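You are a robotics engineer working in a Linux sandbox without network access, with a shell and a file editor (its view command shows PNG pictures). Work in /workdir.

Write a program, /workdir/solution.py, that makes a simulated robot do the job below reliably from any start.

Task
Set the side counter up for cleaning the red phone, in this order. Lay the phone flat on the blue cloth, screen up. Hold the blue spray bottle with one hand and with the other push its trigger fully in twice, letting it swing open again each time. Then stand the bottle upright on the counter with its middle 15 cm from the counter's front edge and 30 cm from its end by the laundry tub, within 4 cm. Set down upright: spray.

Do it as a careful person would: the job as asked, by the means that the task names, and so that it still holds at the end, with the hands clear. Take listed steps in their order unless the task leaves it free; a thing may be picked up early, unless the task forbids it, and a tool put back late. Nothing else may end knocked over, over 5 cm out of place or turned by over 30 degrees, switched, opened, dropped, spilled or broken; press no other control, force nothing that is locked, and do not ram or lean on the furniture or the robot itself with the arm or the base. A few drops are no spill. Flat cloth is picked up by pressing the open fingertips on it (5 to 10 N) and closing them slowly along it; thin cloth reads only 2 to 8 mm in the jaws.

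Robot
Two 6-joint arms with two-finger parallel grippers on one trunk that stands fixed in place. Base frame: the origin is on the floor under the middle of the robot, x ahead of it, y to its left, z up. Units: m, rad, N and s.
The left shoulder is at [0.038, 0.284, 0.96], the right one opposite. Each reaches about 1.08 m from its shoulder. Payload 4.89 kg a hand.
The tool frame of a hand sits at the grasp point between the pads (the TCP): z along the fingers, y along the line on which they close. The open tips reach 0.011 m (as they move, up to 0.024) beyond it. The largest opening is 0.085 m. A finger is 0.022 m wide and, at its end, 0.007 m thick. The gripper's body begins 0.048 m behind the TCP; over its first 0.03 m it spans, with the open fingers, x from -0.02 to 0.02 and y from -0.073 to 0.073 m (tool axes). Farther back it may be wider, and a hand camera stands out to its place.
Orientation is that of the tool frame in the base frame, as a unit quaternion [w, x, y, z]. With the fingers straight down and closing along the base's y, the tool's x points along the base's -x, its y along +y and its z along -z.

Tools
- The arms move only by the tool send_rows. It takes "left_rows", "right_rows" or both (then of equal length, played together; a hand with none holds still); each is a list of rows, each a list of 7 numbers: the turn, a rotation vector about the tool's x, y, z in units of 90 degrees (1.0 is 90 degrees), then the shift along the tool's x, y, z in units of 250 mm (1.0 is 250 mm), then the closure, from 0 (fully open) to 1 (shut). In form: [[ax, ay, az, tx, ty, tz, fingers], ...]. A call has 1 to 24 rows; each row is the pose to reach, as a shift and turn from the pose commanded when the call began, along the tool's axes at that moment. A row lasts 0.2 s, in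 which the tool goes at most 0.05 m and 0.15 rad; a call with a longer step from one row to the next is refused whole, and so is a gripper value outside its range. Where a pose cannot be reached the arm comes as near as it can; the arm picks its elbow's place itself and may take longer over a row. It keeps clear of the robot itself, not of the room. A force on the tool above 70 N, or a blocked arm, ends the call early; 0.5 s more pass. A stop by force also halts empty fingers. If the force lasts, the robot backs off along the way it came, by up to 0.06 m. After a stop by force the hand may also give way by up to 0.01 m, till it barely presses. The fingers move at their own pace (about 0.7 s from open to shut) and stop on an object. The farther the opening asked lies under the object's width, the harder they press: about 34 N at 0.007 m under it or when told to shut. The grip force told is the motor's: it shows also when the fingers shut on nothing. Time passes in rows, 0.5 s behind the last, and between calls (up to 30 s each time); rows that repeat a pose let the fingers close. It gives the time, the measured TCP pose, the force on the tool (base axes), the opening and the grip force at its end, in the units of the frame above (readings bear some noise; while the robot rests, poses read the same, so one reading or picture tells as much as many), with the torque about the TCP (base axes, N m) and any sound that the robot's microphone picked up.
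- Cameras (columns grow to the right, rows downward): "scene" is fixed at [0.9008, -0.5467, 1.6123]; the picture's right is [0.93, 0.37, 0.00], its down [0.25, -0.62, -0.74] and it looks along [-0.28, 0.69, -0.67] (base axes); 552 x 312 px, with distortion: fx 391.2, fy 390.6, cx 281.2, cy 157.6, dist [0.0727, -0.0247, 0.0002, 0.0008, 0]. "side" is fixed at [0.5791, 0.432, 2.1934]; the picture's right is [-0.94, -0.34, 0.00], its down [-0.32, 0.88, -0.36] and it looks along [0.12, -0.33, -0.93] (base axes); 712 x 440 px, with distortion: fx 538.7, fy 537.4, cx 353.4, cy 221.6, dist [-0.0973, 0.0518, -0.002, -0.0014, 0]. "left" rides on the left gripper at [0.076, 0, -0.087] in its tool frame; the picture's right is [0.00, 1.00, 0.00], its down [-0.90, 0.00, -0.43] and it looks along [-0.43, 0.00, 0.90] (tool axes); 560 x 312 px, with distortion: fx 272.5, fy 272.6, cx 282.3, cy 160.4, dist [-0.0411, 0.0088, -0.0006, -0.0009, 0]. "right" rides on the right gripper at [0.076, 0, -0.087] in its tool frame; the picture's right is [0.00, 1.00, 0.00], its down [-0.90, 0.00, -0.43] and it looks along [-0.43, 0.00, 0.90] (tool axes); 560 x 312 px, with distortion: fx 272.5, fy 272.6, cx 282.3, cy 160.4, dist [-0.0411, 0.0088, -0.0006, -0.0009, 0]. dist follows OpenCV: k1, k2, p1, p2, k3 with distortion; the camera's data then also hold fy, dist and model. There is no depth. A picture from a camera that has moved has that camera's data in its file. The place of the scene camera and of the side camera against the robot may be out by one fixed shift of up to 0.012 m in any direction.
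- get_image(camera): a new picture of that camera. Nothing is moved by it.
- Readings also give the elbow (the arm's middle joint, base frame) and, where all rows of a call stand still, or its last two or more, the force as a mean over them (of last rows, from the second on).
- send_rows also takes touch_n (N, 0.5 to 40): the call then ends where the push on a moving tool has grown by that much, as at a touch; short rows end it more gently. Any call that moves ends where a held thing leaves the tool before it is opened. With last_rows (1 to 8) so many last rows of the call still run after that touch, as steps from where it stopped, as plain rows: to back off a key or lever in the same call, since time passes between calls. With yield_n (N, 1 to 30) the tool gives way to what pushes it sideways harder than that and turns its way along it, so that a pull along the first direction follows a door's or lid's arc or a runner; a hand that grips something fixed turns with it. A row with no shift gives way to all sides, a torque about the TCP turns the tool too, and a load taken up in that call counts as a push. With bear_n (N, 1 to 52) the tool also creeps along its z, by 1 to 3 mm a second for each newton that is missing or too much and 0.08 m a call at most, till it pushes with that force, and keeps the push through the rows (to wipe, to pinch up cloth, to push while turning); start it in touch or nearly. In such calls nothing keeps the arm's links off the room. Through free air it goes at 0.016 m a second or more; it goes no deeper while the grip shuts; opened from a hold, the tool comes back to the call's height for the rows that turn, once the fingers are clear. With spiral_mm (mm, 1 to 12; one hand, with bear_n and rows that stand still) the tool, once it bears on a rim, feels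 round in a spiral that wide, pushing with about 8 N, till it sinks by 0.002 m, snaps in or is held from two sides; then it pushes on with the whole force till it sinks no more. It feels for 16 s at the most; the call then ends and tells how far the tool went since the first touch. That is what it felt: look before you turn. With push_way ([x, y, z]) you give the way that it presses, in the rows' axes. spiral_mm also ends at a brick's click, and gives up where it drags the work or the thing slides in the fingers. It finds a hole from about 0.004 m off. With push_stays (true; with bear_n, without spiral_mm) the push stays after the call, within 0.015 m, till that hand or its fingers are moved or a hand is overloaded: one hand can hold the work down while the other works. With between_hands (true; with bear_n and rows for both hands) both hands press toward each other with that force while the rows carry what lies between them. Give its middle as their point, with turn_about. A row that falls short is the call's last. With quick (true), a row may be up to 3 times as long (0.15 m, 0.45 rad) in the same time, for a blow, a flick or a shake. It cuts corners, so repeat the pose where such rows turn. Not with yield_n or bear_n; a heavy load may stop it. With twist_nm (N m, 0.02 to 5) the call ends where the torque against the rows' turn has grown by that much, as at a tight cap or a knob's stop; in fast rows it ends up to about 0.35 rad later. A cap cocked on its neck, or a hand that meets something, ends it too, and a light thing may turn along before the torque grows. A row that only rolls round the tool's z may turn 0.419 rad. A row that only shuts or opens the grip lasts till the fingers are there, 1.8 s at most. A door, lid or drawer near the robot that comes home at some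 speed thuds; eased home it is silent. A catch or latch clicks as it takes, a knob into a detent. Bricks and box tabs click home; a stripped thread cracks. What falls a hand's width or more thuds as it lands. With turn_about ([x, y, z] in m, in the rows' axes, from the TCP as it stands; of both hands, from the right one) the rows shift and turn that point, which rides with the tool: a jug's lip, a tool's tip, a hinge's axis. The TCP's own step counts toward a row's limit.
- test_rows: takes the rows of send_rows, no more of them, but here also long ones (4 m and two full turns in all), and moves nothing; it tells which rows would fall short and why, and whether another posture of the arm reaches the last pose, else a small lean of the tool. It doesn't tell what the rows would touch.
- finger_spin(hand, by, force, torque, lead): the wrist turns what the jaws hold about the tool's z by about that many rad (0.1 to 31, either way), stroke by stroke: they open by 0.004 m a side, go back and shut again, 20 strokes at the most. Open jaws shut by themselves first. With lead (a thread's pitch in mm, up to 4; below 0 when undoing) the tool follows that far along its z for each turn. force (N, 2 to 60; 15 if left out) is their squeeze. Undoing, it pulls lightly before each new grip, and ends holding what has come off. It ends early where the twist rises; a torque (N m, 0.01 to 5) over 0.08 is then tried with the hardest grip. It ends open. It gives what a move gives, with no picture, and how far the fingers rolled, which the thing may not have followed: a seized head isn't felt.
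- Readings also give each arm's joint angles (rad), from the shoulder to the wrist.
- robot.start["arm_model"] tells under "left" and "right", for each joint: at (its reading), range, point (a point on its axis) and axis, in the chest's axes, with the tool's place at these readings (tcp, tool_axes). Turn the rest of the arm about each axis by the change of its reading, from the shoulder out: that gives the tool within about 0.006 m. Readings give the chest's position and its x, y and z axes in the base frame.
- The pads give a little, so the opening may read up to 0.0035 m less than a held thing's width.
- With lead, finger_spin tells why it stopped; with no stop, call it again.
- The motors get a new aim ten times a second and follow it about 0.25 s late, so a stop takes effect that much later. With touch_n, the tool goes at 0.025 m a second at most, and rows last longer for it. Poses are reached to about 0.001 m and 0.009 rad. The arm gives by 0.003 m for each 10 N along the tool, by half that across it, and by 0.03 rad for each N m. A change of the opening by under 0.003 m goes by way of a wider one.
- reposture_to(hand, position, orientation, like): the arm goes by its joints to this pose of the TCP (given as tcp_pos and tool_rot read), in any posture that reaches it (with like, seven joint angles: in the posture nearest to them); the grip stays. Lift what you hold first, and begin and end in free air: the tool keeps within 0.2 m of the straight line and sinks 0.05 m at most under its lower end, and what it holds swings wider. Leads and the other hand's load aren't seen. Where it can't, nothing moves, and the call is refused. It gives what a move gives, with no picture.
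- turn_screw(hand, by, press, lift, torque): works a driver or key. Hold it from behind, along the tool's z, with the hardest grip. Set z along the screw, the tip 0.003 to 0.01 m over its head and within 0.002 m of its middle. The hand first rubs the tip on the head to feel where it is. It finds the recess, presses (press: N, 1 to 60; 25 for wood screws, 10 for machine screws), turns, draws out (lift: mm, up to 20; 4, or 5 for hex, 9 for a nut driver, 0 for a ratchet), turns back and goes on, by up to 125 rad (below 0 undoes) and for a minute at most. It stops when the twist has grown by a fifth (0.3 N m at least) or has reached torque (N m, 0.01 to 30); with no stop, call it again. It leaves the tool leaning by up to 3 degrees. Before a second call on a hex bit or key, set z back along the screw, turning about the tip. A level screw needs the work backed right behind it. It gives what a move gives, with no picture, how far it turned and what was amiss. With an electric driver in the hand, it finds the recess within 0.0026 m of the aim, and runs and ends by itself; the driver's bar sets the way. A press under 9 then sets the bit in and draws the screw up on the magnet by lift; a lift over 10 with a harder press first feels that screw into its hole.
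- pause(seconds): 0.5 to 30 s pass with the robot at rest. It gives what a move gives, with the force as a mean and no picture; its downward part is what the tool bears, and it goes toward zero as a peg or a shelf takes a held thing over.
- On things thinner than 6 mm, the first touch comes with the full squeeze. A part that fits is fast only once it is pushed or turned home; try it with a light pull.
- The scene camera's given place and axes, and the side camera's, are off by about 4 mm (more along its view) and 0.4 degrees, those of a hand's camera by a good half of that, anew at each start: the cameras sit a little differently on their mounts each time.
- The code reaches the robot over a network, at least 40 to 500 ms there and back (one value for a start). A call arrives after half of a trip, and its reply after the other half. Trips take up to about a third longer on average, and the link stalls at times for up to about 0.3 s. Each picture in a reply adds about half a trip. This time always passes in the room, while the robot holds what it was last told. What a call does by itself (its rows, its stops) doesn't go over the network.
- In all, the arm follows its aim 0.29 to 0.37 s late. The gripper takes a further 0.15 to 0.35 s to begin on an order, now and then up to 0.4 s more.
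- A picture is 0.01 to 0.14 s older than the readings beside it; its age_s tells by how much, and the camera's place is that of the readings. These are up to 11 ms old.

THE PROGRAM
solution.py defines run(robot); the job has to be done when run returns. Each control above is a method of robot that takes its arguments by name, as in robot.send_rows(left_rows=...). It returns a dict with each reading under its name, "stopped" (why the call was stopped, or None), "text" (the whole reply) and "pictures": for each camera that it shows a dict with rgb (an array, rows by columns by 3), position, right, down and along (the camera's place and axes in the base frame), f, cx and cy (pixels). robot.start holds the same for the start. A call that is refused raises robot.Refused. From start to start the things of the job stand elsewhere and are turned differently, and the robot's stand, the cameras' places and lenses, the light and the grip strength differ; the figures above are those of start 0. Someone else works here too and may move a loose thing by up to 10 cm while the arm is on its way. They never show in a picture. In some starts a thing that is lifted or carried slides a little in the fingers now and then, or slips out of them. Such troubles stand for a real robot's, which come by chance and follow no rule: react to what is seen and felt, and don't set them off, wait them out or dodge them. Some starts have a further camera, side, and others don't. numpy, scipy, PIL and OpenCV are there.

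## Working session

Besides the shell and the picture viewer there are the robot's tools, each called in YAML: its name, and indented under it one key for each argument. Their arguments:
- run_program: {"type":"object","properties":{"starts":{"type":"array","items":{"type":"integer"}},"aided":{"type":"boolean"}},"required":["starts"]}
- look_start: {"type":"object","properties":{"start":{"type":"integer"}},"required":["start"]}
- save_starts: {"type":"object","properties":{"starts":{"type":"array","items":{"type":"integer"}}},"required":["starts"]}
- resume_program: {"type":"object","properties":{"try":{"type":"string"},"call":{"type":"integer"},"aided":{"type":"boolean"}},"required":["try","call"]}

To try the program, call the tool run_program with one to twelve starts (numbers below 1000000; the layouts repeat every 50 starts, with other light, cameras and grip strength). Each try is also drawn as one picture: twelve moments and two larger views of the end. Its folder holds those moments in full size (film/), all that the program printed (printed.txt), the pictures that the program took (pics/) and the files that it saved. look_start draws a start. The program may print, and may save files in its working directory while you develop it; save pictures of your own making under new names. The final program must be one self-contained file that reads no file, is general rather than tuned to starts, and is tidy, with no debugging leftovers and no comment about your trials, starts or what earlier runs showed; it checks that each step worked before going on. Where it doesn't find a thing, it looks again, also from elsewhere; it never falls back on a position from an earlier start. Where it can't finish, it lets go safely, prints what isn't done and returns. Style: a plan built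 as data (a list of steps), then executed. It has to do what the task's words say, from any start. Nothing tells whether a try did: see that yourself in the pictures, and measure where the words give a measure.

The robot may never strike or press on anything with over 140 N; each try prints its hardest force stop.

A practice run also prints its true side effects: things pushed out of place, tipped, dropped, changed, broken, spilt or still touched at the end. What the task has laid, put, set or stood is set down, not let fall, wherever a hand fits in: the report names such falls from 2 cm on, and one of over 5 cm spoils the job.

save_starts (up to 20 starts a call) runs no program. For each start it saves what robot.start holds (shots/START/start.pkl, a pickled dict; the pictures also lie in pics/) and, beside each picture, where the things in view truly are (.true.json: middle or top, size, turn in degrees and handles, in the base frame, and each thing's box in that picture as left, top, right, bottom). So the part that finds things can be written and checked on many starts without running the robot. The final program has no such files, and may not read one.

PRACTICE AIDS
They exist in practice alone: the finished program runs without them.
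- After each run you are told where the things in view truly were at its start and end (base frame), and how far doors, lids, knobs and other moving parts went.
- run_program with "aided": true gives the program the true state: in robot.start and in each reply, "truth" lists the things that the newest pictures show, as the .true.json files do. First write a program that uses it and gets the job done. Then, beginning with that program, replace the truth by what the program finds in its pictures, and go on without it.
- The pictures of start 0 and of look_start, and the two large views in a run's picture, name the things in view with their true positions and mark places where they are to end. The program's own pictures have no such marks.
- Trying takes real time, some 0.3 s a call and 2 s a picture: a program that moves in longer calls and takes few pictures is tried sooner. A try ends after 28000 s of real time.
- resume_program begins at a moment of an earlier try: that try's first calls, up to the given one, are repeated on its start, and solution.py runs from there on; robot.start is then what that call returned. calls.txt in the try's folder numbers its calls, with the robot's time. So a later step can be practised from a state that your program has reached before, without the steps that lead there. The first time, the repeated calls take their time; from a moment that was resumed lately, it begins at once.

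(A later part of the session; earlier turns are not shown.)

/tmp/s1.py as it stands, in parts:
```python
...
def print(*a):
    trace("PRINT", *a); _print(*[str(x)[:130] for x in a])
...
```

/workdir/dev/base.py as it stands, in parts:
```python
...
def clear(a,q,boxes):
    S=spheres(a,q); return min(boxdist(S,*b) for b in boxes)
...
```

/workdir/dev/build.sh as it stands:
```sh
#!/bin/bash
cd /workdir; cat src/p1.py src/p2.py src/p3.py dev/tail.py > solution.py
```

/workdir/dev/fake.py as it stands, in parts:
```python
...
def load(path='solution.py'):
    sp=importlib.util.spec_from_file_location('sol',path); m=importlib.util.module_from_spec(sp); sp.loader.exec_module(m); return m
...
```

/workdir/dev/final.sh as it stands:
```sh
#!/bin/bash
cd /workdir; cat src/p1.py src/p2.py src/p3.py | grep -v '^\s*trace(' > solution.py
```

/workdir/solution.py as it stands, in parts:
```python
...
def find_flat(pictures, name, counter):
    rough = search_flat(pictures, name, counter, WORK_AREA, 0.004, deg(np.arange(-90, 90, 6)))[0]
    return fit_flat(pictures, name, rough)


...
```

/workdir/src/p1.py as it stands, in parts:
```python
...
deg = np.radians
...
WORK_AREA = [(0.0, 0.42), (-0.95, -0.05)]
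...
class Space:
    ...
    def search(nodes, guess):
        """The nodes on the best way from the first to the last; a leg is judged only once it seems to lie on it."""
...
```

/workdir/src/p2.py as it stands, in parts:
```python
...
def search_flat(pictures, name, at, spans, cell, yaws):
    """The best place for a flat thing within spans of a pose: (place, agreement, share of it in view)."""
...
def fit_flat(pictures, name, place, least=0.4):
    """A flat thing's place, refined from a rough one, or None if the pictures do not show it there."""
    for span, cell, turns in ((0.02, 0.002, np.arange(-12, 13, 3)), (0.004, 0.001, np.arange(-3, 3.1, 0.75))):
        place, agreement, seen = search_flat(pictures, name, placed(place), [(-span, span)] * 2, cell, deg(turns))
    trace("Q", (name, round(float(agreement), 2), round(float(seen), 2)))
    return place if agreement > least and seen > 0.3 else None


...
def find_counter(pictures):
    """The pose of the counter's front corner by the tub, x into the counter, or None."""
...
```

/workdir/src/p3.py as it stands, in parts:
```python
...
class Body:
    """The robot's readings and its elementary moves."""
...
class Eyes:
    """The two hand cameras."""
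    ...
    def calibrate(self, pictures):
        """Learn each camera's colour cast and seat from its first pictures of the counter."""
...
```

```bash
cd /workdir; sed -n 1,370p src/p3.py
```

```text
# ---------------------------------------------------------------- moving and looking

class Body:
    """The robot's readings and its elementary moves."""

    def __init__(self, robot):
        self.robot, self.now = robot, dict(robot.start)
        self.arms = {hand: Arm(robot.start, hand) for hand in HANDS}
        self.closure = {hand: 0.0 for hand in HANDS}

    def call(self, name, **arguments):
        try:
            reply = getattr(self.robot, name)(**arguments)
        except self.robot.Refused as refusal:
            raise Setback(f"{name} was refused: {refusal}") from refusal
        self.now.update(reply)
        return reply

    def tool(self, hand):
        w, x, y, z = self.now[hand + "_tool_rot"]
        return pose(Rotation.from_quat([x, y, z, w]).as_matrix(), self.now[hand + "_tcp_pos"])

    def joints(self, hand):
        return np.delete(self.now[hand + "_joint angles"], 2)

    def width(self, hand):
        return self.now[hand + "_grip_width"]

    def balls(self, hand):
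        return self.arms[hand].balls(self.joints(hand), self.width(hand))

    def force(self, hand, seconds=1.0):
        return np.array(self.call("pause", seconds=seconds)[hand + "_wrist_force"])

    def send(self, hand, poses, **guards):
        """Play poses as rows; gives the reason for an early stop, if any."""
        for first in range(0, len(poses), 24):
            steps = np.linalg.inv(self.tool(hand)) @ np.asarray(poses[first:first + 24])
            turns = Rotation.from_matrix(steps[:, :3, :3]).as_rotvec() / (np.pi / 2)
            rows = np.column_stack([turns, steps[:, :3, 3] / 0.25, np.full(len(steps), self.closure[hand])])
            stopped = self.call("send_rows", **{hand + "_rows": rows.tolist()}, **guards)["stopped"]
            if stopped:
                return stopped
        return None

    def follow(self, hand, poses, step, **guards):
        """Go along close-set poses, about step a row."""
        rows, last = [], self.tool(hand)
        for here, ahead in zip(poses, poses[1:]):
            if np.linalg.norm(ahead[:3, 3] - last[:3, 3]) > step \
                    or np.linalg.norm(turn_between(last, ahead)) > min(5 * step, 0.12):
                rows.append(here)
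                last = here
        stopped = self.send(hand, rows + [poses[-1]], **guards)
        if stopped:
            raise Setback(stopped)
        if np.linalg.norm(self.tool(hand)[:3, 3] - poses[-1][:3, 3]) > 0.015:
            raise Setback(f"the {hand} hand fell short")

    def slide(self, hand, to, step=0.015):
        """Go straight to a pose, and close in on it if the arm has not quite got there."""
        self.follow(hand, straight(self.tool(hand), to, step / 4), step)
        if np.linalg.norm(self.tool(hand)[:3, 3] - to[:3, 3]) > 0.0015:
            self.follow(hand, straight(self.tool(hand), to, 0.001), 0.003)

    def feel(self, hand, to, newtons):
        """Creep toward a pose until something pushes back; gives the reason for the stop, or None."""
        return self.send(hand, straight(self.tool(hand), to, 0.002), touch_n=newtons)

    def fingers(self, hand, opening):
        self.closure[hand] = float(1 - opening / FULL_OPEN)
        self.call("send_rows", **{hand + "_rows": [[0, 0, 0, 0, 0, 0, self.closure[hand]]]})


class Eyes:
    """The two hand cameras."""

    def __init__(self, body):
        self.body, self.settings = body, {}

    def look(self, hand):
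        body = self.body
        picture = Picture(body.call("get_image", camera=hand)["pictures"][hand], hand, body.tool(hand))
        picture.hide([moved(picture.tool, part) for part in finger_parts(body.width(hand))], body.balls(OTHER[hand]))
        if hand in self.settings:
            picture.adjust(*self.settings[hand])
        return picture

    def calibrate(self, pictures):
        """Learn each camera's colour cast and seat from its first pictures of the counter."""
        for hand in set(HANDS) - set(self.settings):
            own = [picture for picture in pictures if picture.hand == hand]
            self.settings[hand] = counter_colour(own), seat_error(own)
            for picture in own:
                picture.adjust(*self.settings[hand])


def looking(eye, target):
    """The tool pose that puts its camera at eye, looking at target, upside down as on a hand pointing down."""
    return frame(target - eye, np.array([-1.0, 0, -0.5]), eye) \
        @ np.linalg.inv(frame(EYE_WAY, np.array([1.0, 0, 0]), EYE_AT))


# ---------------------------------------------------------------- the job

# Where the left hand's camera looks from and to (mirrored for the right).  A free hand waits at WAITING.
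WAITING = ((0.40, 0.40, 1.42), (0.85, 0.12, 0.9))
TOURS = [[((0.48, 0.32, 1.36), (0.72, 0.30, 0.9)), ((0.52, 0.20, 1.42), (0.88, 0.08, 0.9)), WAITING],
         [((0.55, 0.42, 1.40), (0.80, 0.25, 0.9)), ((0.44, 0.17, 1.36), (0.80, 0.12, 0.9)), WAITING]]

LOOKS_FROM = {"phone": (0.08, 0.045, 0.015), "bottle": (0.12, 0.085, 0.055, 0.025, 0.0)}   # back from the grip
LIFT = np.array([0.0, 0.0, 0.03, 0.0, 0.0])
BOTTLE_WEIGHT = 5.3
AWKWARD = 4.5      # the cost of a carry from which on the bottle is rather rearranged first
ON_CLOTH = 0.025   # how far the phone's middle may lie from the cloth's
TRIGGER_TOUCHED, TRIGGER_HOME, TRIGGER_MOST, TRIGGER_LEAST_TRAVEL = 3.0, 14.0, 19.0, 0.008

Hold = namedtuple("Hold", "hand name grip")


class Job:
    def __init__(self, robot):
        self.body = Body(robot)
        self.eyes = Eyes(self.body)
        self.counter = None       # pose of its front corner by the tub, x into the counter
        self.places = {}          # where the things were last seen
        self.surveyed = False     # whether all were seen since the last change
        self.failed_tours = 0
        self.hold = None          # a hand that is at a thing, with its grip
        self.approach = []        # that hand's pictures on its way in
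        self.missed = []          # the holds tried in vain since one last worked
        self.holding = False      # whether its fingers are shut on it
        self.unloaded = None      # that hand's force reading without the thing
        self.put_by_hand = set()  # the things that were last set down by hand
        self.strokes = 0

    # ---- room to move

    def space(self, hand, opening, without=None, load=None, other=None):
        """The room for one arm, with the other one as it stands unless its balls are given."""
        if self.counter is None:
            blocks = [box(ROUGH_COUNTER, (0, -2, -1), (1, 1, 0.25))]
        else:
            blocks = [box(self.counter, *corners) for corners in KEEP_OUT]
        for name, shape in SHAPES.items():
            if name in self.places and name != without:
                blocks += [box(placed(self.places[name]), *corners) for corners in shape.blocks]
        other = self.body.balls(OTHER[hand]) if other is None else other
        return Space(self.body.arms[hand], blocks, other, opening, load)

    @staticmethod
    def viewpoint(hand, sight=WAITING):
        return looking(*np.array(sight) * (1, SIDE[hand], 1))

    def waiting(self, hand):
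        arm = self.body.arms[hand]
        return arm.balls(arm.joints(self.viewpoint(hand)), FULL_OPEN)

    def travel(self, hand, to):
        """Take an empty hand to a pose, clear of everything."""
        here = self.body.tool(hand)
        if np.linalg.norm(here[:3, 3] - to[:3, 3]) < 0.005 and np.linalg.norm(turn_between(here, to)) < 0.02:
            return
        goal = self.body.arms[hand].joints(to)
        space = self.space(hand, self.body.width(hand))
        way = free_route(space, self.body.joints(hand), goal) if np.isfinite(goal).all() else None
        if way is None:
            raise Setback(f"no clear way for the {hand} hand")
        self.body.follow(hand, way, 0.04)

    def retire(self, hand):
        self.travel(hand, self.viewpoint(hand))
        if self.body.closure[hand]:
            self.body.fingers(hand, FULL_OPEN)

    def on_counter(self, inward, along, yaws):
        """Places on the counter, so far from its front edge and from its end by the tub."""
        spots = [(self.counter @ (x, -y, 0, 1))[:3] for x, y in product(inward, along)]
        return np.array([(*spot, place_of(self.counter)[3] + yaw, 0) for spot, yaw in product(spots, yaws)])

    # ---- choosing grips and ways

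    def plan_carry(self, hold, start, ends, with_way=True):
        """The best of the ends (places, extra costs) to carry a thing to: (cost, place, way), or None."""
        hand, name, grip = hold
        places, extra = ends(hand)
        other = self.waiting(OTHER[hand])
        loaded = self.space(hand, grip.width, name, balls_moved(np.linalg.inv(grip.pose), SHAPES[name].balls), other)
        empty = self.space(hand, grip.opening, name, other=other)
        down = placed(places) @ grip.pose
        costs = extra + np.linalg.norm(places[:, :2] - start[:2], axis=1) + 0.2 * np.abs(wrap(places[:, 3] - start[3]))
        for share, space, at in ((1, loaded, down), (0.3, empty, down), (0.3, loaded, shifted(down, LIFT[:3])),
                                 (0.3, empty, backed(down, LOOKS_FROM[name][0]))):
            some = np.isfinite(costs)
            costs[some] += share * space.cost(at[some], True)
        for index in np.argsort(costs)[:np.isfinite(costs).sum()][:9:4]:
            way = carry_route(loaded, grip.pose, start + LIFT, places[index] + LIFT, self.counter) if with_way else ()
            if way is not None:
                return costs[index], places[index], way
        return None

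    def pick_cost(self, hold, places):
        """How awkward a hold is at these places; it counts against it if ones like it have failed more than once."""
        hand, name, grip = hold
        space = self.space(hand, grip.opening, name, other=self.waiting(OTHER[hand]))
        at = placed(places) @ grip.pose
        doubt = sum(short_of(np.linalg.norm(turn_between(grip.pose, old.grip.pose)), 0.8)
                    for old in self.missed[1:] if old[:2] == hold[:2])
        return grip.cost + doubt + space.cost(at, True) \
            + 0.3 * (space.cost(shifted(at, LIFT[:3]), True) + space.cost(backed(at, LOOKS_FROM[name][0])))

    def options(self, name, grips, legs, limit=np.inf):
        """Holds, the best first, to take a thing with and carry it to each of the legs' ends, with their costs."""
        def total(hold, with_way):
            start = self.places[name]
            cost = float(self.pick_cost(hold, start))
            for ends in legs:
                plan = self.plan_carry(hold, start, ends, with_way) if cost < limit else None
                if plan is None:
                    return np.inf
                cost, start = cost + plan[0], plan[1]
            return cost

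        holds = [Hold(hand, name, grip) for hand, grip in product(HANDS, grips)]
        costs = np.array([total(hold, False) for hold in holds])
        for index in np.argsort(costs)[:6]:
            if costs[index] < limit and total(holds[index], True) < limit:
                trace("CHOSE", name, holds[index].hand, round(costs[index], 2))
                yield holds[index], costs[index]

    def choose(self, *arguments):
        return next((hold for hold, _ in self.options(*arguments)), None)

    # ---- where things go

    def cloth_ends(self, _):
        cloth = self.places["cloth"]
        places = np.array([(*cloth[:2], self.counter[2, 3] + CLOTH_THICK, cloth[3] + yaw, 0) for yaw in ALL_YAWS])
        return places, np.zeros(len(places))

    def pump_ends(self, hand):
        """Over the middle of the counter, the nozzle pointing ahead and across toward the other hand."""
        places = self.on_counter((0.12, 0.16, 0.2), (0.38, 0.42, 0.46), -SIDE[hand] * deg(np.arange(25, 76, 10)))
        return places, self.push_costs(OTHER[hand], placed(places + LIFT), np.zeros((1, 4))).min(-1)

    def goal_ends(self, _):
        places = self.on_counter([FROM_FRONT], [FROM_END], ALL_YAWS)
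        places[:, :3] -= BOTTLE_MIDDLE * heading(places[:, 3])
        return places, np.zeros(len(places))

    def staging_ends(self, lanes=None):
        """Places where the bottle's collar is easily taken, clear of the cloth and of a lane, best mid-counter."""
        places = self.on_counter((0.08, 0.15, 0.22, 0.28, 0.34), (0.22, 0.38, 0.45, 0.52, 0.58, 0.64), ALL_YAWS)
        places = places[np.linalg.norm(places[:, :2] - self.places["cloth"][:2], axis=1) > 0.15]
        costs = np.min([self.pick_cost(Hold(hand, "bottle", grip), places)
                        + 0.4 * np.abs(wrap(places[:, 3] + SIDE[hand] * deg(50)))
                        for hand in HANDS for grip in collar_grips()[:10:2]], axis=0)
        if lanes is not None:
            bottles = balls_moved(placed(places), SHAPES["bottle"].balls)
            gaps = np.array([[balls_apart(balls, lane) for lane, _ in lanes] for balls in bottles])
            crowding = np.where(gaps > 0.02, 4 * short_of(gaps, 0.08), np.inf)
            costs = costs.clip(0, 8) + (crowding + [cost for _, cost in lanes]).min(1)
        costs += 30 * (moved(np.linalg.inv(self.counter), places[:, :3])[:, 0] - np.mean(WORK_AREA[0])) ** 2
        return lambda _: (places, costs)

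    def next_ends(self):
        """Where to stand the bottle: in its place if that is due and in reach, else where it is easily taken."""
        places, costs = self.staging_ends()(None)
        if self.is_pumped():
            goals, free = self.goal_ends(None)
            places, costs = np.vstack([goals, places]), np.concatenate([free, costs + 4])
        return lambda _: (places, costs)

    def relay_ends(self):
        """Places to lay a fallen bottle, its head not toward the robot, where a hand comes straight down on it."""
        side = np.sign(self.places["bottle"][4])
        places = self.on_counter((0.05, 0.11, 0.17), (0.3, 0.38, 0.46), side * np.pi / 2 + deg(np.arange(-90, 91, 15)))
        places[:, 4] = side * LYING
        grips = [grip for grip in neck_grips() if side * grip.pose[1, 2] < -0.9 and grip.pose[2, 2] < 0]
        costs = np.min([self.pick_cost(Hold(hand, "bottle", grip), places) for hand in HANDS for grip in grips], axis=0)
        return lambda _: (places, costs)

    def phone_lanes(self):
        """Ways to bring the phone to the cloth, were the bottle not there: the balls that each sweeps, and its cost."""
        bottle, lanes = self.places.pop("bottle"), []
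        for hold, cost in self.options("phone", phone_grips(), [self.cloth_ends]):
            _, end, way = self.plan_carry(hold, self.places["phone"], self.cloth_ends)
            arm, grip = self.body.arms[hold.hand], hold.grip.pose
            way = np.vstack([placed([self.places["phone"], end]) @ grip, way[::3]])
            load = balls_moved(way @ np.linalg.inv(grip), SHAPES["phone"].balls)
            lanes.append((np.concatenate([arm.balls(arm.joints(way), FULL_OPEN), load], 1).reshape(-1, 4), cost))
        self.places["bottle"] = bottle
        return lanes

    def push_costs(self, hand, bottle, other=None):
        """The cost of each way for shut fingers to come to the trigger of a bottle and push it."""
        space, ats = self.space(hand, 0.0, "bottle", other=other), bottle[..., None, :, :] @ trigger_touches(hand)
        ahead = bottle[..., None, :3, 0]
        return (space.cost(shifted(ats, -0.012 * ahead)) + space.cost(shifted(backed(ats, 0.1), 0.02 * ahead))) / 2

    # ---- looking

    def locate(self, pictures):
        """Note where the pictures show the things; gives the names of those that they do not show."""
        found = {"bottle": find_bottle(pictures, self.counter), "phone": find_flat(pictures, "phone", self.counter)}
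        if found["phone"] is not None:
            found["cloth"] = find_cloth(pictures, self.counter, placed(found["phone"]))
        self.places.update({name: place for name, place in found.items() if place is not None})
        trace("FOUND", found)
        return [name for name, place in found.items() if place is None]

    def look_closely(self):
        """Fit the place of the thing to be taken to a new close picture; it is a setback if it is no longer there."""
        hand, name, _ = self.hold
        before = self.places[name]
        self.approach.append(self.eyes.look(hand))
        if name in FLAT_SIZES:
            place = fit_flat(self.approach[-1:], name, before, least=0.0)   # glare may blank out half of the screen
        else:
            guess = placed([*before[:2], self.counter[2, 3], *before[3:]])
            at = fit_bottle(self.approach, [guess], STANDING if self.bottle_stands() else FALLEN)
            place = place_of(at) if at is not None and shows_bottle(self.approach[-1:], at) else None
        trace("CLOSE", name, place)
        if place is None or np.linalg.norm(place[:2] - before[:2]) > 0.02:
            raise Setback(f"the {name} is not where it was")
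        self.places[name] = place

    def held_pose(self):
        return self.body.tool(self.hold.hand) @ np.linalg.inv(self.hold.grip.pose)

    def note_grip(self, at):
        """Take the held thing to be at this pose now, and as wide as the fingers read."""
        hand, name, grip = self.hold
        grip = grip._replace(pose=np.linalg.inv(at) @ self.body.tool(hand), width=self.body.width(hand))
        self.hold = Hold(hand, name, grip)

    def sight_held_bottle(self, hands):
        """Look how the bottle sits in the fingers; gives the pictures, or None if they do not show it."""
        pictures = [self.eyes.look(hand) for hand in hands]
        tool = self.body.tool(self.hold.hand)
        pinch = backed(tool, -0.012)[:3, 3]
        guesses = [shifted(pivoted(self.held_pose(), pinch, Rotation.from_rotvec(swung * tool[:3, 1])), -sunk * UP)
                   for swung, sunk in product(deg(np.arange(-18, 19, 6)), np.arange(0, 0.04, 0.005))]
        swings = np.abs(self.hold.grip.pose[:2, 1])   # it can tilt only about the line on which the fingers close
        at = fit_bottle(pictures, guesses, IN_HAND * (1, 1, 1, *swings, 1))
        trace("SIGHT", at)
        if at is None:
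            return None
        self.note_grip(at)
        return pictures

    # ---- handling

    def take(self, hold):
        """Go in for a thing, looking at it on the way, grip it and lift it."""
        hand, name, grip = hold
        body = self.body
        self.retire(OTHER[hand])
        self.put_by_hand.discard(name)
        self.missed.append(hold)
        target = lambda: placed(self.places[name]) @ grip.pose
        self.travel(hand, backed(target(), LOOKS_FROM[name][0]))
        if grip.opening < FULL_OPEN:
            body.fingers(hand, grip.opening)
        self.hold, self.approach = hold, []
        self.look_closely()
        for back in LOOKS_FROM[name][1:]:
            body.slide(hand, backed(target(), back))
```

```bash
cd /workdir; sed -n 371,720p src/p3.py
```

```text
            self.look_closely()
        if name == "phone":
            self.straddle_phone(hand, target())
        else:
            body.slide(hand, target())
        self.unloaded = body.force(hand)
        body.fingers(hand, 0)
        self.holding = True
        self.check_grip(0.006)
        self.note_grip(placed(self.places[name]) @ turned(np.zeros(3), grip.turn))
        self.missed.clear()
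        self.lift()

    def lift(self):
        """Raise what is held off the counter; far back on it, also draw the bottle away from the cabinet's pulls."""
        hand, name, _ = self.hold
        tool = self.body.tool(hand)
        away = np.clip((np.linalg.inv(self.counter) @ tool)[0, 3] - 0.3, 0, 0.02) * (name == "bottle")
        stopped = self.body.feel(hand, shifted(tool, LIFT[:3] - away * self.counter[:3, 0]), 3 * BOTTLE_WEIGHT)
        if stopped:
            raise Setback(f"lifting the {name} {stopped}")
        self.check_load()

    def straddle_phone(self, hand, grip_at):
        """Feel for the counter beside the phone, then draw back so that the closing tips just clear it."""
        body = self.body
        swing = tip_reach(PHONE_WIDTH) - tip_reach(FULL_OPEN)
        body.slide(hand, backed(grip_at, 0.008), 0.004)
        if not body.feel(hand, backed(grip_at, -swing - 0.015), 3):
            raise Setback("the counter was not felt beside the phone")
        touch = body.tool(hand)
        height = moved(touch, np.array([(x, 0, tip_reach(FULL_OPEN)) for x in (-0.011, 0.011)]))[:, 2].min()
        trace("TOUCH", height)
        body.slide(hand, backed(touch, swing + 0.0012), 0.003)
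        if abs(height - self.counter[2, 3]) > 0.015:
            raise Setback("the fingers met something above the counter")
        self.places["phone"][2] = height
        self.look_closely()
        if abs(moved(np.linalg.inv(placed(self.places["phone"])), touch[None, :3, 3])[0, 1]) > 0.006:
            raise Setback("the phone is not between the fingers")
        self.counter[2, 3] = height

    def check_grip(self, tolerance=0.0035):
        hand, name, grip = self.hold
        trace("GRIP", self.body.width(hand))
        if abs(self.body.width(hand) - grip.width) > tolerance:
            raise Setback(f"the {name} is not properly between the fingers")

    def check_load(self):
        """Make sure that the thing is in the fingers and, if heavy enough to tell, hangs free."""
        load = (self.unloaded - self.body.force(self.hold.hand))[2]
        trace("LOAD", load)
        self.check_grip()
        if self.hold.name == "bottle" and self.held_pose()[2, 2] > np.cos(UPRIGHT) and load < 0.4 * BOTTLE_WEIGHT:
            raise Setback("the hand does not bear the bottle's weight")

    def carry(self, ends):
        """Bring what is held over the best of the ends, a short stretch at a time, feeling for anything in the way."""
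        hand, name, _ = self.hold
        plan = self.plan_carry(self.hold, place_of(self.held_pose()) - LIFT, ends)
        if plan is None:
            raise Setback(f"no clear way to carry the {name}")
        way = np.vstack([straight(self.body.tool(hand), plan[2][0], 0.004), plan[2]])
        for stretch in np.array_split(way, len(way) // 9 + 1):
            self.body.follow(hand, stretch, 0.012, touch_n=4)
            self.check_grip()
        self.check_load()
        self.places[name] = place_of(self.held_pose())

    def set_down(self):
        """Level what is held, lower it until the counter bears it, let go and draw back."""
        hand, name, _ = self.hold
        body = self.body
        if name == "bottle":
            self.sight_held_bottle(HANDS)
        place = place_of(self.held_pose())
        place[4] = LYING * np.round(place[4] / LYING)
        body.slide(hand, placed(place) @ self.hold.grip.pose, 0.005)
        place[2] = self.counter[2, 3]
        borne = self.lower_to(place)
        trace("DOWN", borne, place_of(self.held_pose())[2] - place[2], body.now["stopped"])
        self.places[name] = place
        self.let_go()
        if not borne:
            raise Setback(f"the counter was not felt under the {name}")
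        self.put_by_hand.add(name)

    def lower_to(self, place):
        """Lower what is held until the counter bears it; a touch well above the counter counts only if it recurs."""
        hand, name, grip = self.hold
        for _ in range(3):
            if name == "bottle" and (self.unloaded - self.body.force(hand))[2] < 0.2 * BOTTLE_WEIGHT:
                break
            if not self.body.feel(hand, shifted(placed(place) @ grip.pose, -0.012 * UP), 5):
                return False
            if place_of(self.held_pose())[2] < place[2] + 0.008:
                break
        return True

    def let_go(self):
        hand, name, grip = self.hold
        clear = backed(self.body.tool(hand), LOOKS_FROM[name][0]) if self.holding else self.approach[0].tool
        self.body.fingers(hand, grip.opening)
        self.hold, self.holding, self.surveyed = None, False, False
        self.body.slide(hand, clear)

    def bring(self, hold, ends):
        self.take(hold)
        self.carry(ends)

    def move_bottle(self, *choices):
        """Take the bottle any way it can be taken, and set it down at the first choice of ends that can be reached."""
        grips = neck_grips()
        if abs(self.places["bottle"][4]) < deg(60):
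            grips += collar_grips() + head_grips()
        for ends in choices:
            hold = self.choose("bottle", grips, [ends])
            if hold is not None:
                self.bring(hold, ends)
                self.set_down()
                return
        raise Setback("no way to take the bottle")

    def draw_phone(self, shift):
        """Slide the phone along the counter with shut fingertips on its middle."""
        body, top = self.body, self.places["phone"][:3] + FLAT_SIZES["phone"][2] * UP
        touches = np.array([backed(aimed(head, pitch, top + 0.011 * np.cos(pitch) * UP), tip_reach(0))
                            for head, pitch in product(deg(np.arange(-90, 91, 30)), deg([50, 60, 70, 80]))])
        spaces = [self.space(hand, 0.0, "phone", other=self.waiting(OTHER[hand])) for hand in HANDS]
        costs = np.array([sum(space.cost(at, True) for at in (backed(touches, 0.1), touches, shifted(touches, shift)))
                          for space in spaces])
        if not np.isfinite(costs).any():
            raise Setback("no way to reach the phone")
        side, index = np.unravel_index(costs.argmin(), costs.shape)
        hand, touch = HANDS[side], touches[index]
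        trace("DRAW", hand, index, costs.min())
        self.surveyed = False
        body.fingers(hand, 0)
        self.travel(hand, backed(touch, 0.1))
        try:
            body.slide(hand, shifted(touch, 0.015 * UP))
            if not body.feel(hand, shifted(touch, -0.015 * UP), 3):
                raise Setback("the phone was not felt")
            tool = body.tool(hand)
            body.send(hand, straight(tool, shifted(tool, shift), 0.004), bear_n=6, push_way=(-tool[2, :3]).tolist())
            trace("DRAWN", body.now["stopped"], body.now[hand + "_wrist_force"], tool[:3, 3], body.tool(hand)[:3, 3])
        finally:
            body.slide(hand, backed(body.tool(hand), 0.1))

    def clear_lane(self, lanes):
        """Stand the bottle out of the phone's way; where that is awkward as it stands, first turn it round."""
        ends, grips = self.staging_ends(lanes), collar_grips() + head_grips()
        if "bottle" not in self.put_by_hand and self.choose("bottle", grips, [ends], AWKWARD) is None:
            ends = self.staging_ends()
        self.move_bottle(ends)

    def stroke(self, hand, inward):
        """Push the trigger in small steps until, after its travel, it is felt to stand against its stop."""
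        body = self.body
        free, pushes, reaches = body.force(hand, 2), [0.0, 0.0], [-np.inf, -np.inf]
        while np.mean(pushes[-2:]) < (TRIGGER_HOME if reaches[-1] < reaches[-2] + 0.0008 else TRIGGER_MOST):
            if len(pushes) > 22 or body.send(hand, [shifted(body.tool(hand), 0.0025 * inward)]):
                raise Setback("the trigger's stop was not felt")
            pushes.append((free - body.force(hand, 0.6)) @ inward)
            reaches.append((body.tool(hand) - body.tool(OTHER[hand]))[:3, 3] @ inward)
            self.check_grip()
        trace("PUSH", np.round(pushes, 1), np.round(np.array(reaches) * 1000, 1), self.eyes.look(hand) and "")
        if reaches[-1] - reaches[np.argmax(np.array(pushes) > TRIGGER_TOUCHED)] < TRIGGER_LEAST_TRAVEL:
            raise Setback("what the fingers pushed did not give way like the trigger")
        self.strokes += 1

    def check_trigger_open(self, hand):
        pictures = self.sight_held_bottle([hand])
        if pictures is None:
            raise Setback("the bottle is not seen in the hand")
        scores = [bottle_score(pictures, self.held_pose(), swing) for swing in (0.0, TRIGGER_SWING)]
        trace("OPEN", scores)
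        if scores[0] <= scores[1]:
            raise Setback("the trigger is not seen to stand open")

    def make_safe(self):
        """After a setback: put down whatever is still held, draw back and see what stands around the hand."""
        self.surveyed = False
        if self.hold is None:
            return
        self.body.call("pause", seconds=1.5)
        if self.holding and self.body.width(self.hold.hand) > 0.01:
            self.set_down()
        else:
            self.let_go()
        self.locate([self.eyes.look(hand) for hand in HANDS])

    # ---- the steps

    def survey(self):
        """Look the counter over with both hands, from other viewpoints after a tour that missed something."""
        tour = TOURS[self.failed_tours % len(TOURS)]
        if self.counter is not None and not self.failed_tours:
            tour = tour[1:]
        hands = sorted(HANDS, key=lambda hand: self.body.tool(hand)[2, 3])
        for hand in hands if self.counter is not None else ():
            self.retire(hand)
        pictures = []
        for sight, hand in product(tour, hands):
            self.travel(hand, self.viewpoint(hand, sight))
            pictures.append(self.eyes.look(hand))
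        self.eyes.calibrate(pictures)
        if self.counter is None:
            self.counter = find_counter(pictures)
        missing = ["counter"] if self.counter is None else self.locate(pictures)
        if missing:
            self.failed_tours += 1
            raise Setback("not seen: " + ", ".join(missing))
        self.surveyed, self.failed_tours = True, 0

    def raise_bottle(self):
        """Stand the bottle up; where it lies too far out for that, first lay it nearer."""
        self.move_bottle(self.next_ends(), self.relay_ends())

    def lay_phone(self):
        """Bring the phone to the cloth; first draw it out if no grip fits, or stand the bottle out of its way."""
        hold = self.choose("phone", phone_grips(), [self.cloth_ends], AWKWARD)
        if hold is None:
            lanes, bottle = self.phone_lanes(), balls_moved(placed(self.places["bottle"]), SHAPES["bottle"].balls)
            if not lanes:
                self.draw_phone(-0.07 * self.counter[:3, 0])
                return
            if balls_apart(bottle, lanes[0][0]) < 0.025:
                self.clear_lane(lanes)
                return
            hold = self.choose("phone", phone_grips(), [self.cloth_ends])
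        if hold is None:
            raise Setback("no way to bring the phone to the cloth")
        self.bring(hold, self.cloth_ends)
        cloth = find_cloth([self.eyes.look(hand) for hand in HANDS], self.counter, self.held_pose())
        trace("CLOTH", cloth)
        if cloth is None:
            raise Setback("the cloth is not seen")
        self.places["cloth"] = cloth
        if np.linalg.norm((cloth - self.places["phone"])[:2]) > ON_CLOTH / 2:
            self.carry(self.cloth_ends)
        self.set_down()

    def hold_bottle(self):
        """Take the bottle by its collar; where that cannot be reached, first stand it where it can."""
        hold = self.choose("bottle", collar_grips(), [self.pump_ends, self.goal_ends], 2 * AWKWARD)
        if hold is None:
            self.move_bottle(self.next_ends())
        else:
            self.bring(hold, self.pump_ends)

    def pump(self):
        body, hand = self.body, OTHER[self.hold.hand]
        costs = self.push_costs(hand, self.held_pose())
        if not np.isfinite(costs).any():
            raise Setback("no way to reach the trigger")
        touch = trigger_touches(hand)[costs.argmin()]
        before = lambda gap: self.held_pose() @ shifted(touch, (gap, 0, 0))
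        body.fingers(hand, 0)
        self.travel(hand, backed(before(0.02), 0.1))
        try:
            self.check_trigger_open(hand)
            body.slide(hand, before(0.02))
            self.check_trigger_open(hand)
            while self.strokes < STROKES:
                self.check_load()
                clear = body.tool(hand)
                try:
                    body.slide(hand, before(0.005), 0.004)
                    self.stroke(hand, -self.held_pose()[:3, 0])
                finally:
                    body.slide(hand, clear, 0.005)
                self.check_trigger_open(hand)
        finally:
            away = np.linalg.norm((body.tool(hand) - before(0.02))[:3, 3])
            body.slide(hand, backed(body.tool(hand), max(0.1 - away, 0)))
            self.retire(hand)

    def stand_bottle(self):
        if self.holding:
            self.carry(self.goal_ends)
            self.set_down()
        else:
            self.move_bottle(self.next_ends())

    # ---- whether they are done

    def bottle_stands(self):
        return "bottle" in self.places and abs(self.places["bottle"][4]) < UPRIGHT

    def phone_is_laid(self):
        return "phone" in self.put_by_hand \
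            and np.linalg.norm(self.places["phone"][:2] - self.places["cloth"][:2]) < ON_CLOTH

    def is_pumped(self):
        return self.strokes >= STROKES

    def bottle_is_placed(self):
        if "bottle" not in self.put_by_hand:
            return False
        middle = self.places["bottle"][:3] + BOTTLE_MIDDLE * heading(self.places["bottle"][3])
        return np.linalg.norm((middle - self.on_counter([FROM_FRONT], [FROM_END], [0])[0, :3])[:2]) < GOAL_TOLERANCE / 2


# The first step that is not done is the next one to do, so the survey comes round again after each change.
Step = namedtuple("Step", "title do done")
PLAN = [
    Step("look the counter over, hands clear", Job.survey, lambda job: job.surveyed),
    Step("stand the bottle up if it has fallen", Job.raise_bottle, Job.bottle_stands),
    Step("lay the phone on the cloth", Job.lay_phone, Job.phone_is_laid),
    Step("hold the bottle", Job.hold_bottle, lambda job: job.holding or job.is_pumped()),
    Step("push the trigger fully in twice", Job.pump, Job.is_pumped),
    Step("stand the bottle in its place", Job.stand_bottle, Job.bottle_is_placed),
]
MOST_STEPS, MOST_SETBACKS = 45, 14


def attempt(title, action, *arguments):
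    """Run an action; a setback is printed and gives False."""
    try:
        action(*arguments)
    except Setback as setback:
        print(f"{title}: {setback}")
        return False
    return True


def run(robot):
    job, setbacks = Job(robot), 0
    for _ in range(MOST_STEPS):
        step = next((step for step in PLAN if not step.done(job)), None)
        if step is None:
            print("The job is done.")
            return
        trace("STEP", step.title)
        if not attempt(step.title, step.do, job):
            setbacks += 1
            attempt("make safe", job.make_safe)
            if setbacks == MOST_SETBACKS:
                break
    attempt("make safe", job.make_safe)
    for hand in HANDS:
        attempt("draw back", job.retire, hand)
    print("Not done:", "; ".join(step.title for step in PLAN[1:] if not step.done(job)) or "the last look")
```

```bash
cd /workdir; ls runs/023_start205; cat runs/023_start205/printed.txt | head -20; cat dev/tr.sh; grep -n -E "STEP|FOUND|CLOTH|DOWN|CHOSE|GRIP|LOAD" runs/023_start205/trace.txt | awk 'length<400' | uniq -f2 | head -70
```

```text
calls.txt
film
film.png
log.pkl
pics
printed.txt
solution.py
trace.txt
The job is done.
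#!/bin/bash
# tr.sh run from to : trace between times, without the chatter
awk -v a=${2:-0} -v b=${3:-99999} '$1>=a && $1<=b' /workdir/runs/$1/trace.txt | awk '{ if ($3=="GRIP") { if (last!=$4) print; last=$4 } else print }' | grep -v ' Q ' | cut -c1-${4:-230}
1:0.0 #-1 STEP look the counter over, hands clear
12:13.6 #5 FOUND bottle [ 0.989  0.022  0.897 -1.576  0.   ] T [ 0.99   0.021  0.896 -1.571 -0.   ]; phone [0.883 0.118 0.897 0.    0.   ] T [ 0.886  0.116  0.896 -3.142  0.   ]; cloth [ 0.721 -0.164  0.897 -1.466  0.   ] T [ 0.722 -0.166  0.897];
13:13.6 #5 STEP lay the phone on the cloth
14:13.6 #5 CHOSE phone left 0.53
24:46.0 #9 GRIP 0.0734
25:51.7 #9 LOAD 2.1
26:51.7 #9 GRIP 0.0734
32:70.9 #9 LOAD 1.0
33:70.9 #9 GRIP 0.0734
35:70.9 #11 CLOTH [ 0.716 -0.166  0.896 -1.414  0.   ]
36:77.3 #11 DOWN True 0.0009099145718066692 stopped in row 19 (left hand): the force on the tool changed by as much as was asked; the commanded pose now lies on the row's line, as far along as the tool got
37:80.8 #11 STEP look the counter over, hands clear
42:95.9 #15 FOUND bottle [ 0.989  0.022  0.897 -1.586  0.   ] T [ 0.99   0.021  0.896 -1.571 -0.   ]; phone [ 0.693 -0.155  0.896 -0.131  0.   ] T [ 0.693 -0.157  0.897  3.002  0.   ]; cloth [ 0.722 -0.165  0.896 -1.466  0.   ] T [ 0.722 -0.166  0.896];
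43:95.9 #15 STEP lay the phone on the cloth
44:95.9 #15 CHOSE phone right 0.04
54:122.3 #19 GRIP 0.073
55:128.1 #19 LOAD 1.7
56:128.1 #19 GRIP 0.073
58:132.0 #19 LOAD 0.9
59:132.0 #19 GRIP 0.073
61:132.0 #21 CLOTH [ 0.722 -0.166  0.897 -1.466  0.   ]
62:138.7 #21 DOWN True -0.00010124166325997663 stopped in row 20 (right hand): the force on the tool changed by as much as was asked; the commanded pose now lies on the row's line, as far along as the tool got
63:142.3 #21 STEP look the counter over, hands clear
68:156.8 #25 FOUND bottle [ 0.988  0.022  0.898 -1.549  0.   ] T [ 0.99   0.021  0.896 -1.571 -0.   ]; phone [ 0.72  -0.163  0.897 -0.157  0.   ] T [ 0.721 -0.165  0.897  2.985  0.   ]; cloth [ 0.721 -0.164  0.897 -1.466  0.   ] T [ 0.722 -0.166  0.897];
69:156.8 #25 STEP hold the bottle
70:156.8 #25 CHOSE bottle left 10.12
86:195.3 #30 GRIP 0.03
87:201.7 #30 LOAD 6.0
88:201.7 #30 GRIP 0.0296
90:207.5 #30 GRIP 0.0294
92:212.3 #30 LOAD 5.3
93:212.3 #30 GRIP 0.0294
96:221.4 #32 DOWN True 0.0011664408193512443 stopped in row 18 (left hand): the force on the tool changed by as much as was asked; the commanded pose now lies on the row's line, as far along as the tool got
97:226.9 #32 STEP look the counter over, hands clear
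102:244.3 #36 FOUND bottle [ 0.814 -0.01   0.898 -1.21   0.   ] T [ 0.815 -0.01   0.896 -1.222 -0.   ]; phone [ 0.72  -0.162  0.897 -0.157  0.   ] T [ 0.721 -0.165  0.897  2.985  0.   ]; cloth [ 0.721 -0.164  0.897 -1.466  0.   ] T [ 0.722 -0.166  0.897];
103:244.3 #36 STEP hold the bottle
104:244.3 #36 CHOSE bottle left 0.34
120:269.3 #41 GRIP 0.0328
121:275.1 #41 LOAD 6.3
122:275.1 #41 GRIP 0.0328
125:281.3 #41 LOAD 4.6
126:281.3 #41 GRIP 0.0328
127:281.3 #41 STEP push the trigger fully in twice
134:294.0 #43 LOAD 6.0
135:294.0 #43 GRIP 0.0328
153:334.1 #45 LOAD 5.699999999999999
154:334.1 #45 GRIP 0.0328
172:380.0 #47 STEP stand the bottle in its place
173:382.8 #47 GRIP 0.0328
176:391.1 #47 LOAD 6.8999999999999995
177:391.1 #47 GRIP 0.0328
180:400.4 #49 DOWN True -0.00023784226125944663 stopped in row 19 (left hand): the force on the tool changed by as much as was asked; the commanded pose now lies on the row's line, as far along as the tool got
181:404.7 #49 STEP look the counter over, hands clear
186:418.9 #53 FOUND bottle [ 0.744  0.216  0.898 -1.113  0.   ] T [ 0.746  0.216  0.896 -1.134 -0.   ]; phone [ 0.72  -0.163  0.897 -0.157  0.   ] T [ 0.721 -0.165  0.897  2.985  0.   ]; cloth [ 0.721 -0.164  0.897 -1.466  0.   ] T [ 0.722 -0.166  0.897];
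```

```bash
cd /workdir; sed -n 14,42p runs/023_start205/trace.txt | cut -c1-260; dev/final.sh; python -m py_compile solution.py && echo compiled; awk 'length>120' solution.py | wc -l; grep -n -E "trace|pickle|truth|open\(" solution.py; wc -l solution.py; python -m pyflakes solution.py 2>&1 | head
```

```text
13.6 #5 CHOSE phone left 0.53
31.0 #6 Q ('phone', 0.94, 0.91)
31.0 #6 CLOSE phone [0.885 0.117 0.897 0.    0.   ] | T [ 0.886  0.116  0.896 -3.142  0.   ]
32.8 #7 Q ('phone', 0.92, 0.92)
32.8 #7 CLOSE phone [0.884 0.117 0.897 0.    0.   ] | T [ 0.886  0.116  0.896 -3.142  0.   ]
35.5 #8 Q ('phone', 0.12, 0.84)
35.5 #8 CLOSE phone [0.87  0.114 0.897 0.039 0.   ] | T [ 0.832  0.112  0.896 -3.124  0.   ]
40.4 #8 TOUCH 0.8956445586119542
41.6 #9 Q ('phone', 0.3, 0.86)
41.6 #9 CLOSE phone [0.861 0.113 0.896 0.013 0.   ] | T [ 0.832  0.112  0.896 -3.124  0.   ]
46.0 #9 GRIP 0.0734
51.7 #9 LOAD 2.1
51.7 #9 GRIP 0.0734
55.2 #9 GRIP 0.0734
58.9 #9 GRIP 0.0734
62.6 #9 GRIP 0.0734
65.9 #9 GRIP 0.0734
69.2 #9 GRIP 0.0734
70.9 #9 LOAD 1.0
70.9 #9 GRIP 0.0734
70.9 #11 Q ('cloth', 0.94, 0.49)
70.9 #11 CLOTH [ 0.716 -0.166  0.896 -1.414  0.   ]
77.3 #11 DOWN True 0.0009099145718066692 stopped in row 19 (left hand): the force on the tool changed by as much as was asked; the commanded pose now lies on the row's line, as far along as the tool got
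80.8 #11 STEP look the counter over, hands clear
95.9 #15 Q ('bottle', 0.96, 0.85, 2292, 2213)
95.9 #15 Q ('bottle', 0.96, 0.81, 2322, 2281)
95.9 #15 Q ('phone', 0.89, 0.94)
95.9 #15 Q ('cloth', 0.91, 0.76)
95.9 #15 FOUND bottle [ 0.989  0.022  0.897 -1.586  0.   ] T [ 0.99   0.021  0.896 -1.571 -0.   ]; phone [ 0.693 -0.155  0.896 -0.131  0.   ] T [ 0.693 -0.157  0.897  3.002  0.   ]; cloth [ 0.722 -0.165  0.896 -1.466  0.   ] T [ 0.722 -0.166  0.896];
compiled
0
1290:    def check_trigger_open(self, hand):
1378:            self.check_trigger_open(hand)
1380:            self.check_trigger_open(hand)
1389:                self.check_trigger_open(hand)
1459 solution.py
python3.13: No module named pyflakes
```

```bash
cd /workdir; cat dev/tail.py; cat dev/lm.py; ls runs/*/log.pkl | wc -l; du -sh runs; grep -h "Q ('phone'" runs/*/trace.txt | wc -l
```

```text
# ---- development harness (not part of the final program)
import pickle as _pickle
np.set_printoptions(precision=3, suppress=True, linewidth=220)
_LOG, _JOB, _TRUTH = [], [], {}
def _tpose():
    t, g = _TRUTH["alcohol spray"], _TRUTH.get("alcohol spray trigger")
    c = np.array(t["centre"]); yaw = wrap(deg(t["yaw"] + 180))
    if t.get("tilt", 0) < 1.5 or g is None: return turned(c - 0.0095 * heading(yaw) - 0.1122 * UP, yaw)
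    R = Rotation.align_vectors([g["axis"], unit(np.array(g["pivot"]) - c)], [(0, 1, 0), unit([0.027, 0, 0.0908])])[0].as_matrix()
    return pose(R, c - R @ [0.0095, 0, 0.1122])
def _tplace(n):
    try:
        if n == "phone":
            t = _TRUTH["red phone"]; return np.array([*t["centre"][:2], t["centre"][2] - 0.004, wrap(deg(t["yaw"] + 90)), deg(t.get("tilt", 0))])
        if n == "cloth": return np.array(_TRUTH["screen cloth"]["centre"])
        return place_of(_tpose())
    except KeyError: return None
def trace(*a):
    a = list(a)
    if a[0] == "SIGHT" and a[1] is not None: a = ["SIGHT", place_of(a[1]), "tilt", round(np.degrees(np.arccos(min(a[1][2, 2], 1))), 1), "| T", _tplace("bottle")]
    if a[0] == "CLOSE": a += ["| T", _tplace(a[1])]
    if a[0] == "FOUND": a = ["FOUND"] + [f"{n} {v} T {_tplace(n)};" for n, v in a[1].items()]
    with open("trace.txt", "a") as f: _print(_JOB[0].body.now["t"] if _JOB else "", f"#{len(_LOG) - 1}", *a, file=f)
_print = print
def print(*a):
    trace("PRINT", *a); _print(*[str(x)[:130] for x in a])
_look, _init, _run = Eyes.look, Job.__init__, run
def _logged(self, hand):
    p = _look(self, hand); fresh = {t["name"]: t for t in self.body.now.get("truth", [])}; _TRUTH.update(fresh)
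    import sys
    _LOG.append(dict(cam=hand, tag=sys._getframe(1).f_code.co_name, pic=p.data, truth=fresh, st={k: v for k, v in self.body.now.items() if k not in ("pictures", "truth", "text")}))
    if _LOG[-1]["tag"] == "stroke": trace("TRIGGER", fresh.get("alcohol spray trigger", {}).get("now"))
    return p
def _made(self, robot): _init(self, robot); _JOB.append(self)
Eyes.look, Job.__init__ = _logged, _made
def run(robot):
    try: _run(robot)
    finally: _pickle.dump(_LOG, open("log.pkl", "wb"))
"""montage from logs: lm.py out.png cols run:idx,idx ..."""
import pickle,sys,numpy as np,cv2,glob
ims=[]
for a in sys.argv[3:]:
    r,ix=a.split(':'); L=pickle.load(open(glob.glob(f'runs/*{r}/log.pkl')[-1],'rb'))
    for i in ix.split(','):
        e=L[int(i)]; im=e['pic']['rgb'][...,::-1].copy()
        if im.shape[1]!=560: im=cv2.resize(im,(560,int(im.shape[0]*560/im.shape[1])))
        cv2.putText(im,f"{r} {i} {e['cam']} {e['tag']}",(5,16),0,0.5,(0,0,255),1); ims.append(im)
h=max(i.shape[0] for i in ims); w=560; c=int(sys.argv[2]); r=(len(ims)+c-1)//c
M=np.zeros((r*h,c*w,3),np.uint8)
for k,i in enumerate(ims): M[k//c*h:k//c*h+i.shape[0],k%c*w:k%c*w+i.shape[1]]=i
cv2.imwrite(sys.argv[1],M)
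62
3.0G	runs
779
```

```bash
cd /workdir; for f in runs/*/trace.txt; do grep -B1 "CLOSE phone" $f | grep "Q ('phone'" | sed "s#^#$(dirname $f | cut -d/ -f2) #"; done | awk '{gsub(/[,)]/,"",$6); gsub(/[,)]/,"",$7); print $6, $7, $1, $2, $3}' | sort -n | head -50
```

```text
-0.7 0.95 015_start62 29.7 #7
-0.65 0.95 023_start105 31.8 #7
-0.52 0.93 007_start2 68.5 #17
-0.5 0.97 007_start7 24.0 #7
-0.31 0.92 012_start60 26.0 #7
-0.26 0.91 023_start155 35.6 #7
-0.16 0.88 006_start1 25.1 #7
0.08 0.89 012_start56 30.3 #8
0.12 0.84 023_start205 35.5 #8
0.14 0.87 012_start56 67.3 #17
0.15 0.8 014_start52 28.4 #7
0.2 0.85 022_start118 32.7 #7
0.3 0.86 023_start205 41.6 #9
0.32 0.89 015_start63 32.5 #8
0.41 0.83 011_start15 127.7 #19
0.44 0.86 012_start56 28.4 #7
0.45 0.85 009_start9 89.1 #18
0.5 0.87 015_start63 30.6 #7
0.51 0.88 012_start56 65.3 #16
0.56 0.89 009_start9 36.3 #8
0.57 0.68 012_start16 36.5 #9
0.59 0.9 015_start59 35.5 #8
0.61 0.75 011_start15 133.4 #20
0.63 0.83 015_start63 28.8 #6
0.65 0.7 009_start9 41.2 #9
0.65 0.89 009_start9 129.8 #27
0.65 0.91 010_start9 33.5 #8
0.67 0.68 006_start1 569.1 #125
0.67 0.78 014_start61 28.9 #8
0.68 0.64 009_start8 43.5 #9
0.68 0.68 006_start1 515.1 #113
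0.68 0.89 011_start15 126.1 #18
0.69 0.69 009_start9 135.3 #28
0.69 0.87 009_start9 87.6 #17
0.7 0.69 006_start1 298.7 #65
0.7 0.88 012_start56 63.3 #15
0.71 0.69 006_start0 688.8 #146
0.71 0.69 006_start1 244.9 #53
0.71 0.69 006_start1 727.6 #161
0.71 0.7 006_start1 192.1 #41
0.71 0.88 009_start9 34.6 #7
0.72 0.7 006_start1 461.3 #101
0.72 0.81 006_start1 509.9 #112
0.72 0.91 014_start61 27.1 #7
0.73 0.7 006_start1 137.9 #29
0.73 0.88 009_start9 128.0 #26
0.74 0.7 006_start0 414.4 #86
0.74 0.7 006_start0 470.6 #98
0.74 0.87 011_start15 124.3 #17
0.74 0.9 015_start62 65.6 #16
```

```bash
cd /workdir; export OMP_NUM_THREADS=1 OPENBLAS_NUM_THREADS=1; cat > dev/wide.py <<'EOF'
"""replay the close looks at the phone: would a search over the whole counter raise false alarms?"""
import sys, glob, pickle, re, time, numpy as np
src = "".join(open(f"src/p{i}.py").read() for i in (1,2,3))
Q=[]
G = {"trace": lambda *a: Q.append(a)}; exec(src, G); globals().update({k:v for k,v in G.items() if not k.startswith("__")})
np.set_printoptions(precision=3, suppress=True, linewidth=200)
start = pickle.load(open(sorted(glob.glob("shots/*/start.pkl"))[0], "rb"))
class R: pass
for f in sorted(glob.glob("runs/*/log.pkl"))[int(sys.argv[1])::2]:
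    tr = open(f.replace("log.pkl","trace.txt")).read() if glob.glob(f.replace("log.pkl","trace.txt")) else ""
    idx = sorted({int(m) for m in re.findall(r"#(\d+) CLOSE phone", tr)})
    if not idx: continue
    L = pickle.load(open(f,"rb"))
    if not any(e["truth"] for e in L): continue
    r = R(); r.start = start; body = Body(r); eyes = Eyes(body)
    def look(i):
        e = L[i]; body.now.update(e["st"]); body.call = lambda *a, **k: {"pictures": {e["cam"]: e["pic"]}}
        return eyes.look(e["cam"])
    first = [i for i,e in enumerate(L[:6]) if e["tag"]=="survey"]
    if len(first) < 6: continue
    P = [look(i) for i in first]; eyes.calibrate(P); counter = find_counter(P)
    if counter is None: continue
    for i in idx:
        t = L[i]["truth"].get("red phone")
        if t is None: continue
        p = look(i); Q.clear(); t0=time.process_time()
        rough = search_flat([p], "phone", counter, WORK_AREA, 0.004, deg(np.arange(-90, 90, 6)))[0]
        pl = fit_flat([p], "phone", rough, least=-2); dt=time.process_time()-t0
        err = None if pl is None else round(float(np.linalg.norm(pl[:2]-t["centre"][:2])),3)
        old = re.search(rf"#{i} Q \('phone', ([-\d.]+), ([-\d.]+)\)\n[^\n]*CLOSE", tr)
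        print(f.split("/")[1], i, "local", old and old.group(1), "wide", Q[-1][1][1:], "err", err, "dt", round(dt,2), flush=True)
EOF
(python dev/wide.py 0 > /tmp/w0.txt 2>&1 & python dev/wide.py 1 > /tmp/w1.txt 2>&1; wait); cat /tmp/w0.txt /tmp/w1.txt | wc -l; tail -3 /tmp/w0.txt; echo; cat /tmp/w0.txt /tmp/w1.txt | awk '$9=="None" || $9>0.008 || $4<0.6'
```

```text
359
023_start205 17 local 0.93 wide (0.92, 0.9) err 0.001 dt 0.22
023_start205 18 local 0.92 wide (0.9, 0.89) err 0.001 dt 0.22
023_start205 19 local 0.92 wide (0.92, 0.83) err 0.0 dt 0.22

011_start15 19 local 0.41 wide (0.39, 0.82) err 0.002 dt 0.24
011_start15 20 local 0.61 wide (0.45, 0.62) err 0.012 dt 0.26
012_start16 9 local 0.57 wide (0.58, 0.68) err 0.003 dt 0.16
015_start59 8 local 0.59 wide (0.59, 0.9) err 0.002 dt 0.22
015_start63 7 local 0.5 wide (0.54, 0.87) err 0.003 dt 0.27
015_start63 8 local 0.32 wide (0.33, 0.88) err 0.001 dt 0.25
015_start63 9 local 0.84 wide (0.44, 0.59) err 0.015 dt 0.22
023_start105 7 local -0.65 wide (0.91, 0.58) err 0.001 dt 0.28
023_start205 8 local 0.12 wide (0.87, 0.56) err 0.002 dt 0.26
023_start205 9 local 0.3 wide (0.87, 0.61) err 0.002 dt 0.26
006_start1 7 local -0.16 wide (0.87, 0.76) err 0.012 dt 0.22
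007_start2 17 local -0.52 wide (0.94, 0.67) err 0.004 dt 0.2
007_start7 7 local -0.5 wide (0.95, 0.69) err 0.005 dt 0.2
009_start9 8 local 0.56 wide (0.66, 0.9) err 0.003 dt 0.16
009_start9 18 local 0.45 wide (0.59, 0.86) err 0.003 dt 0.22
012_start56 7 local 0.44 wide (0.43, 0.87) err 0.006 dt 0.15
012_start56 8 local 0.08 wide (0.09, 0.89) err 0.003 dt 0.15
012_start56 16 local 0.51 wide (0.51, 0.88) err 0.006 dt 0.19
012_start56 17 local 0.14 wide (0.14, 0.87) err 0.006 dt 0.2
012_start60 7 local -0.31 wide (0.95, 0.79) err 0.002 dt 0.15
014_start52 7 local 0.15 wide (0.92, 0.59) err 0.001 dt 0.2
015_start62 7 local -0.7 wide (0.81, 0.56) err 0.005 dt 0.28
022_start118 7 local 0.2 wide (0.93, 0.72) err 0.004 dt 0.17
023_start155 7 local -0.26 wide (0.93, 0.45) err 0.0 dt 0.22
```

```bash
cd /workdir; python - <<'EOF'
p='src/p3.py'; s=open(p).read()
old='''            place = fit_flat(self.approach[-1:], name, before, least=0.0)   # glare may blank out half of the screen
'''
new='''            place = find_flat(self.approach[-1:], name, self.counter)
            if place is None or np.linalg.norm(place[:2] - before[:2]) < 0.025:
                place = fit_flat(self.approach[-1:], name, before, least=0.0)   # glare may blank out half of it
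'''
assert old in s
open(p,'w').write(s.replace(old,new))
EOF
dev/build.sh; python -m py_compile solution.py && echo ok
```

```text
ok
```

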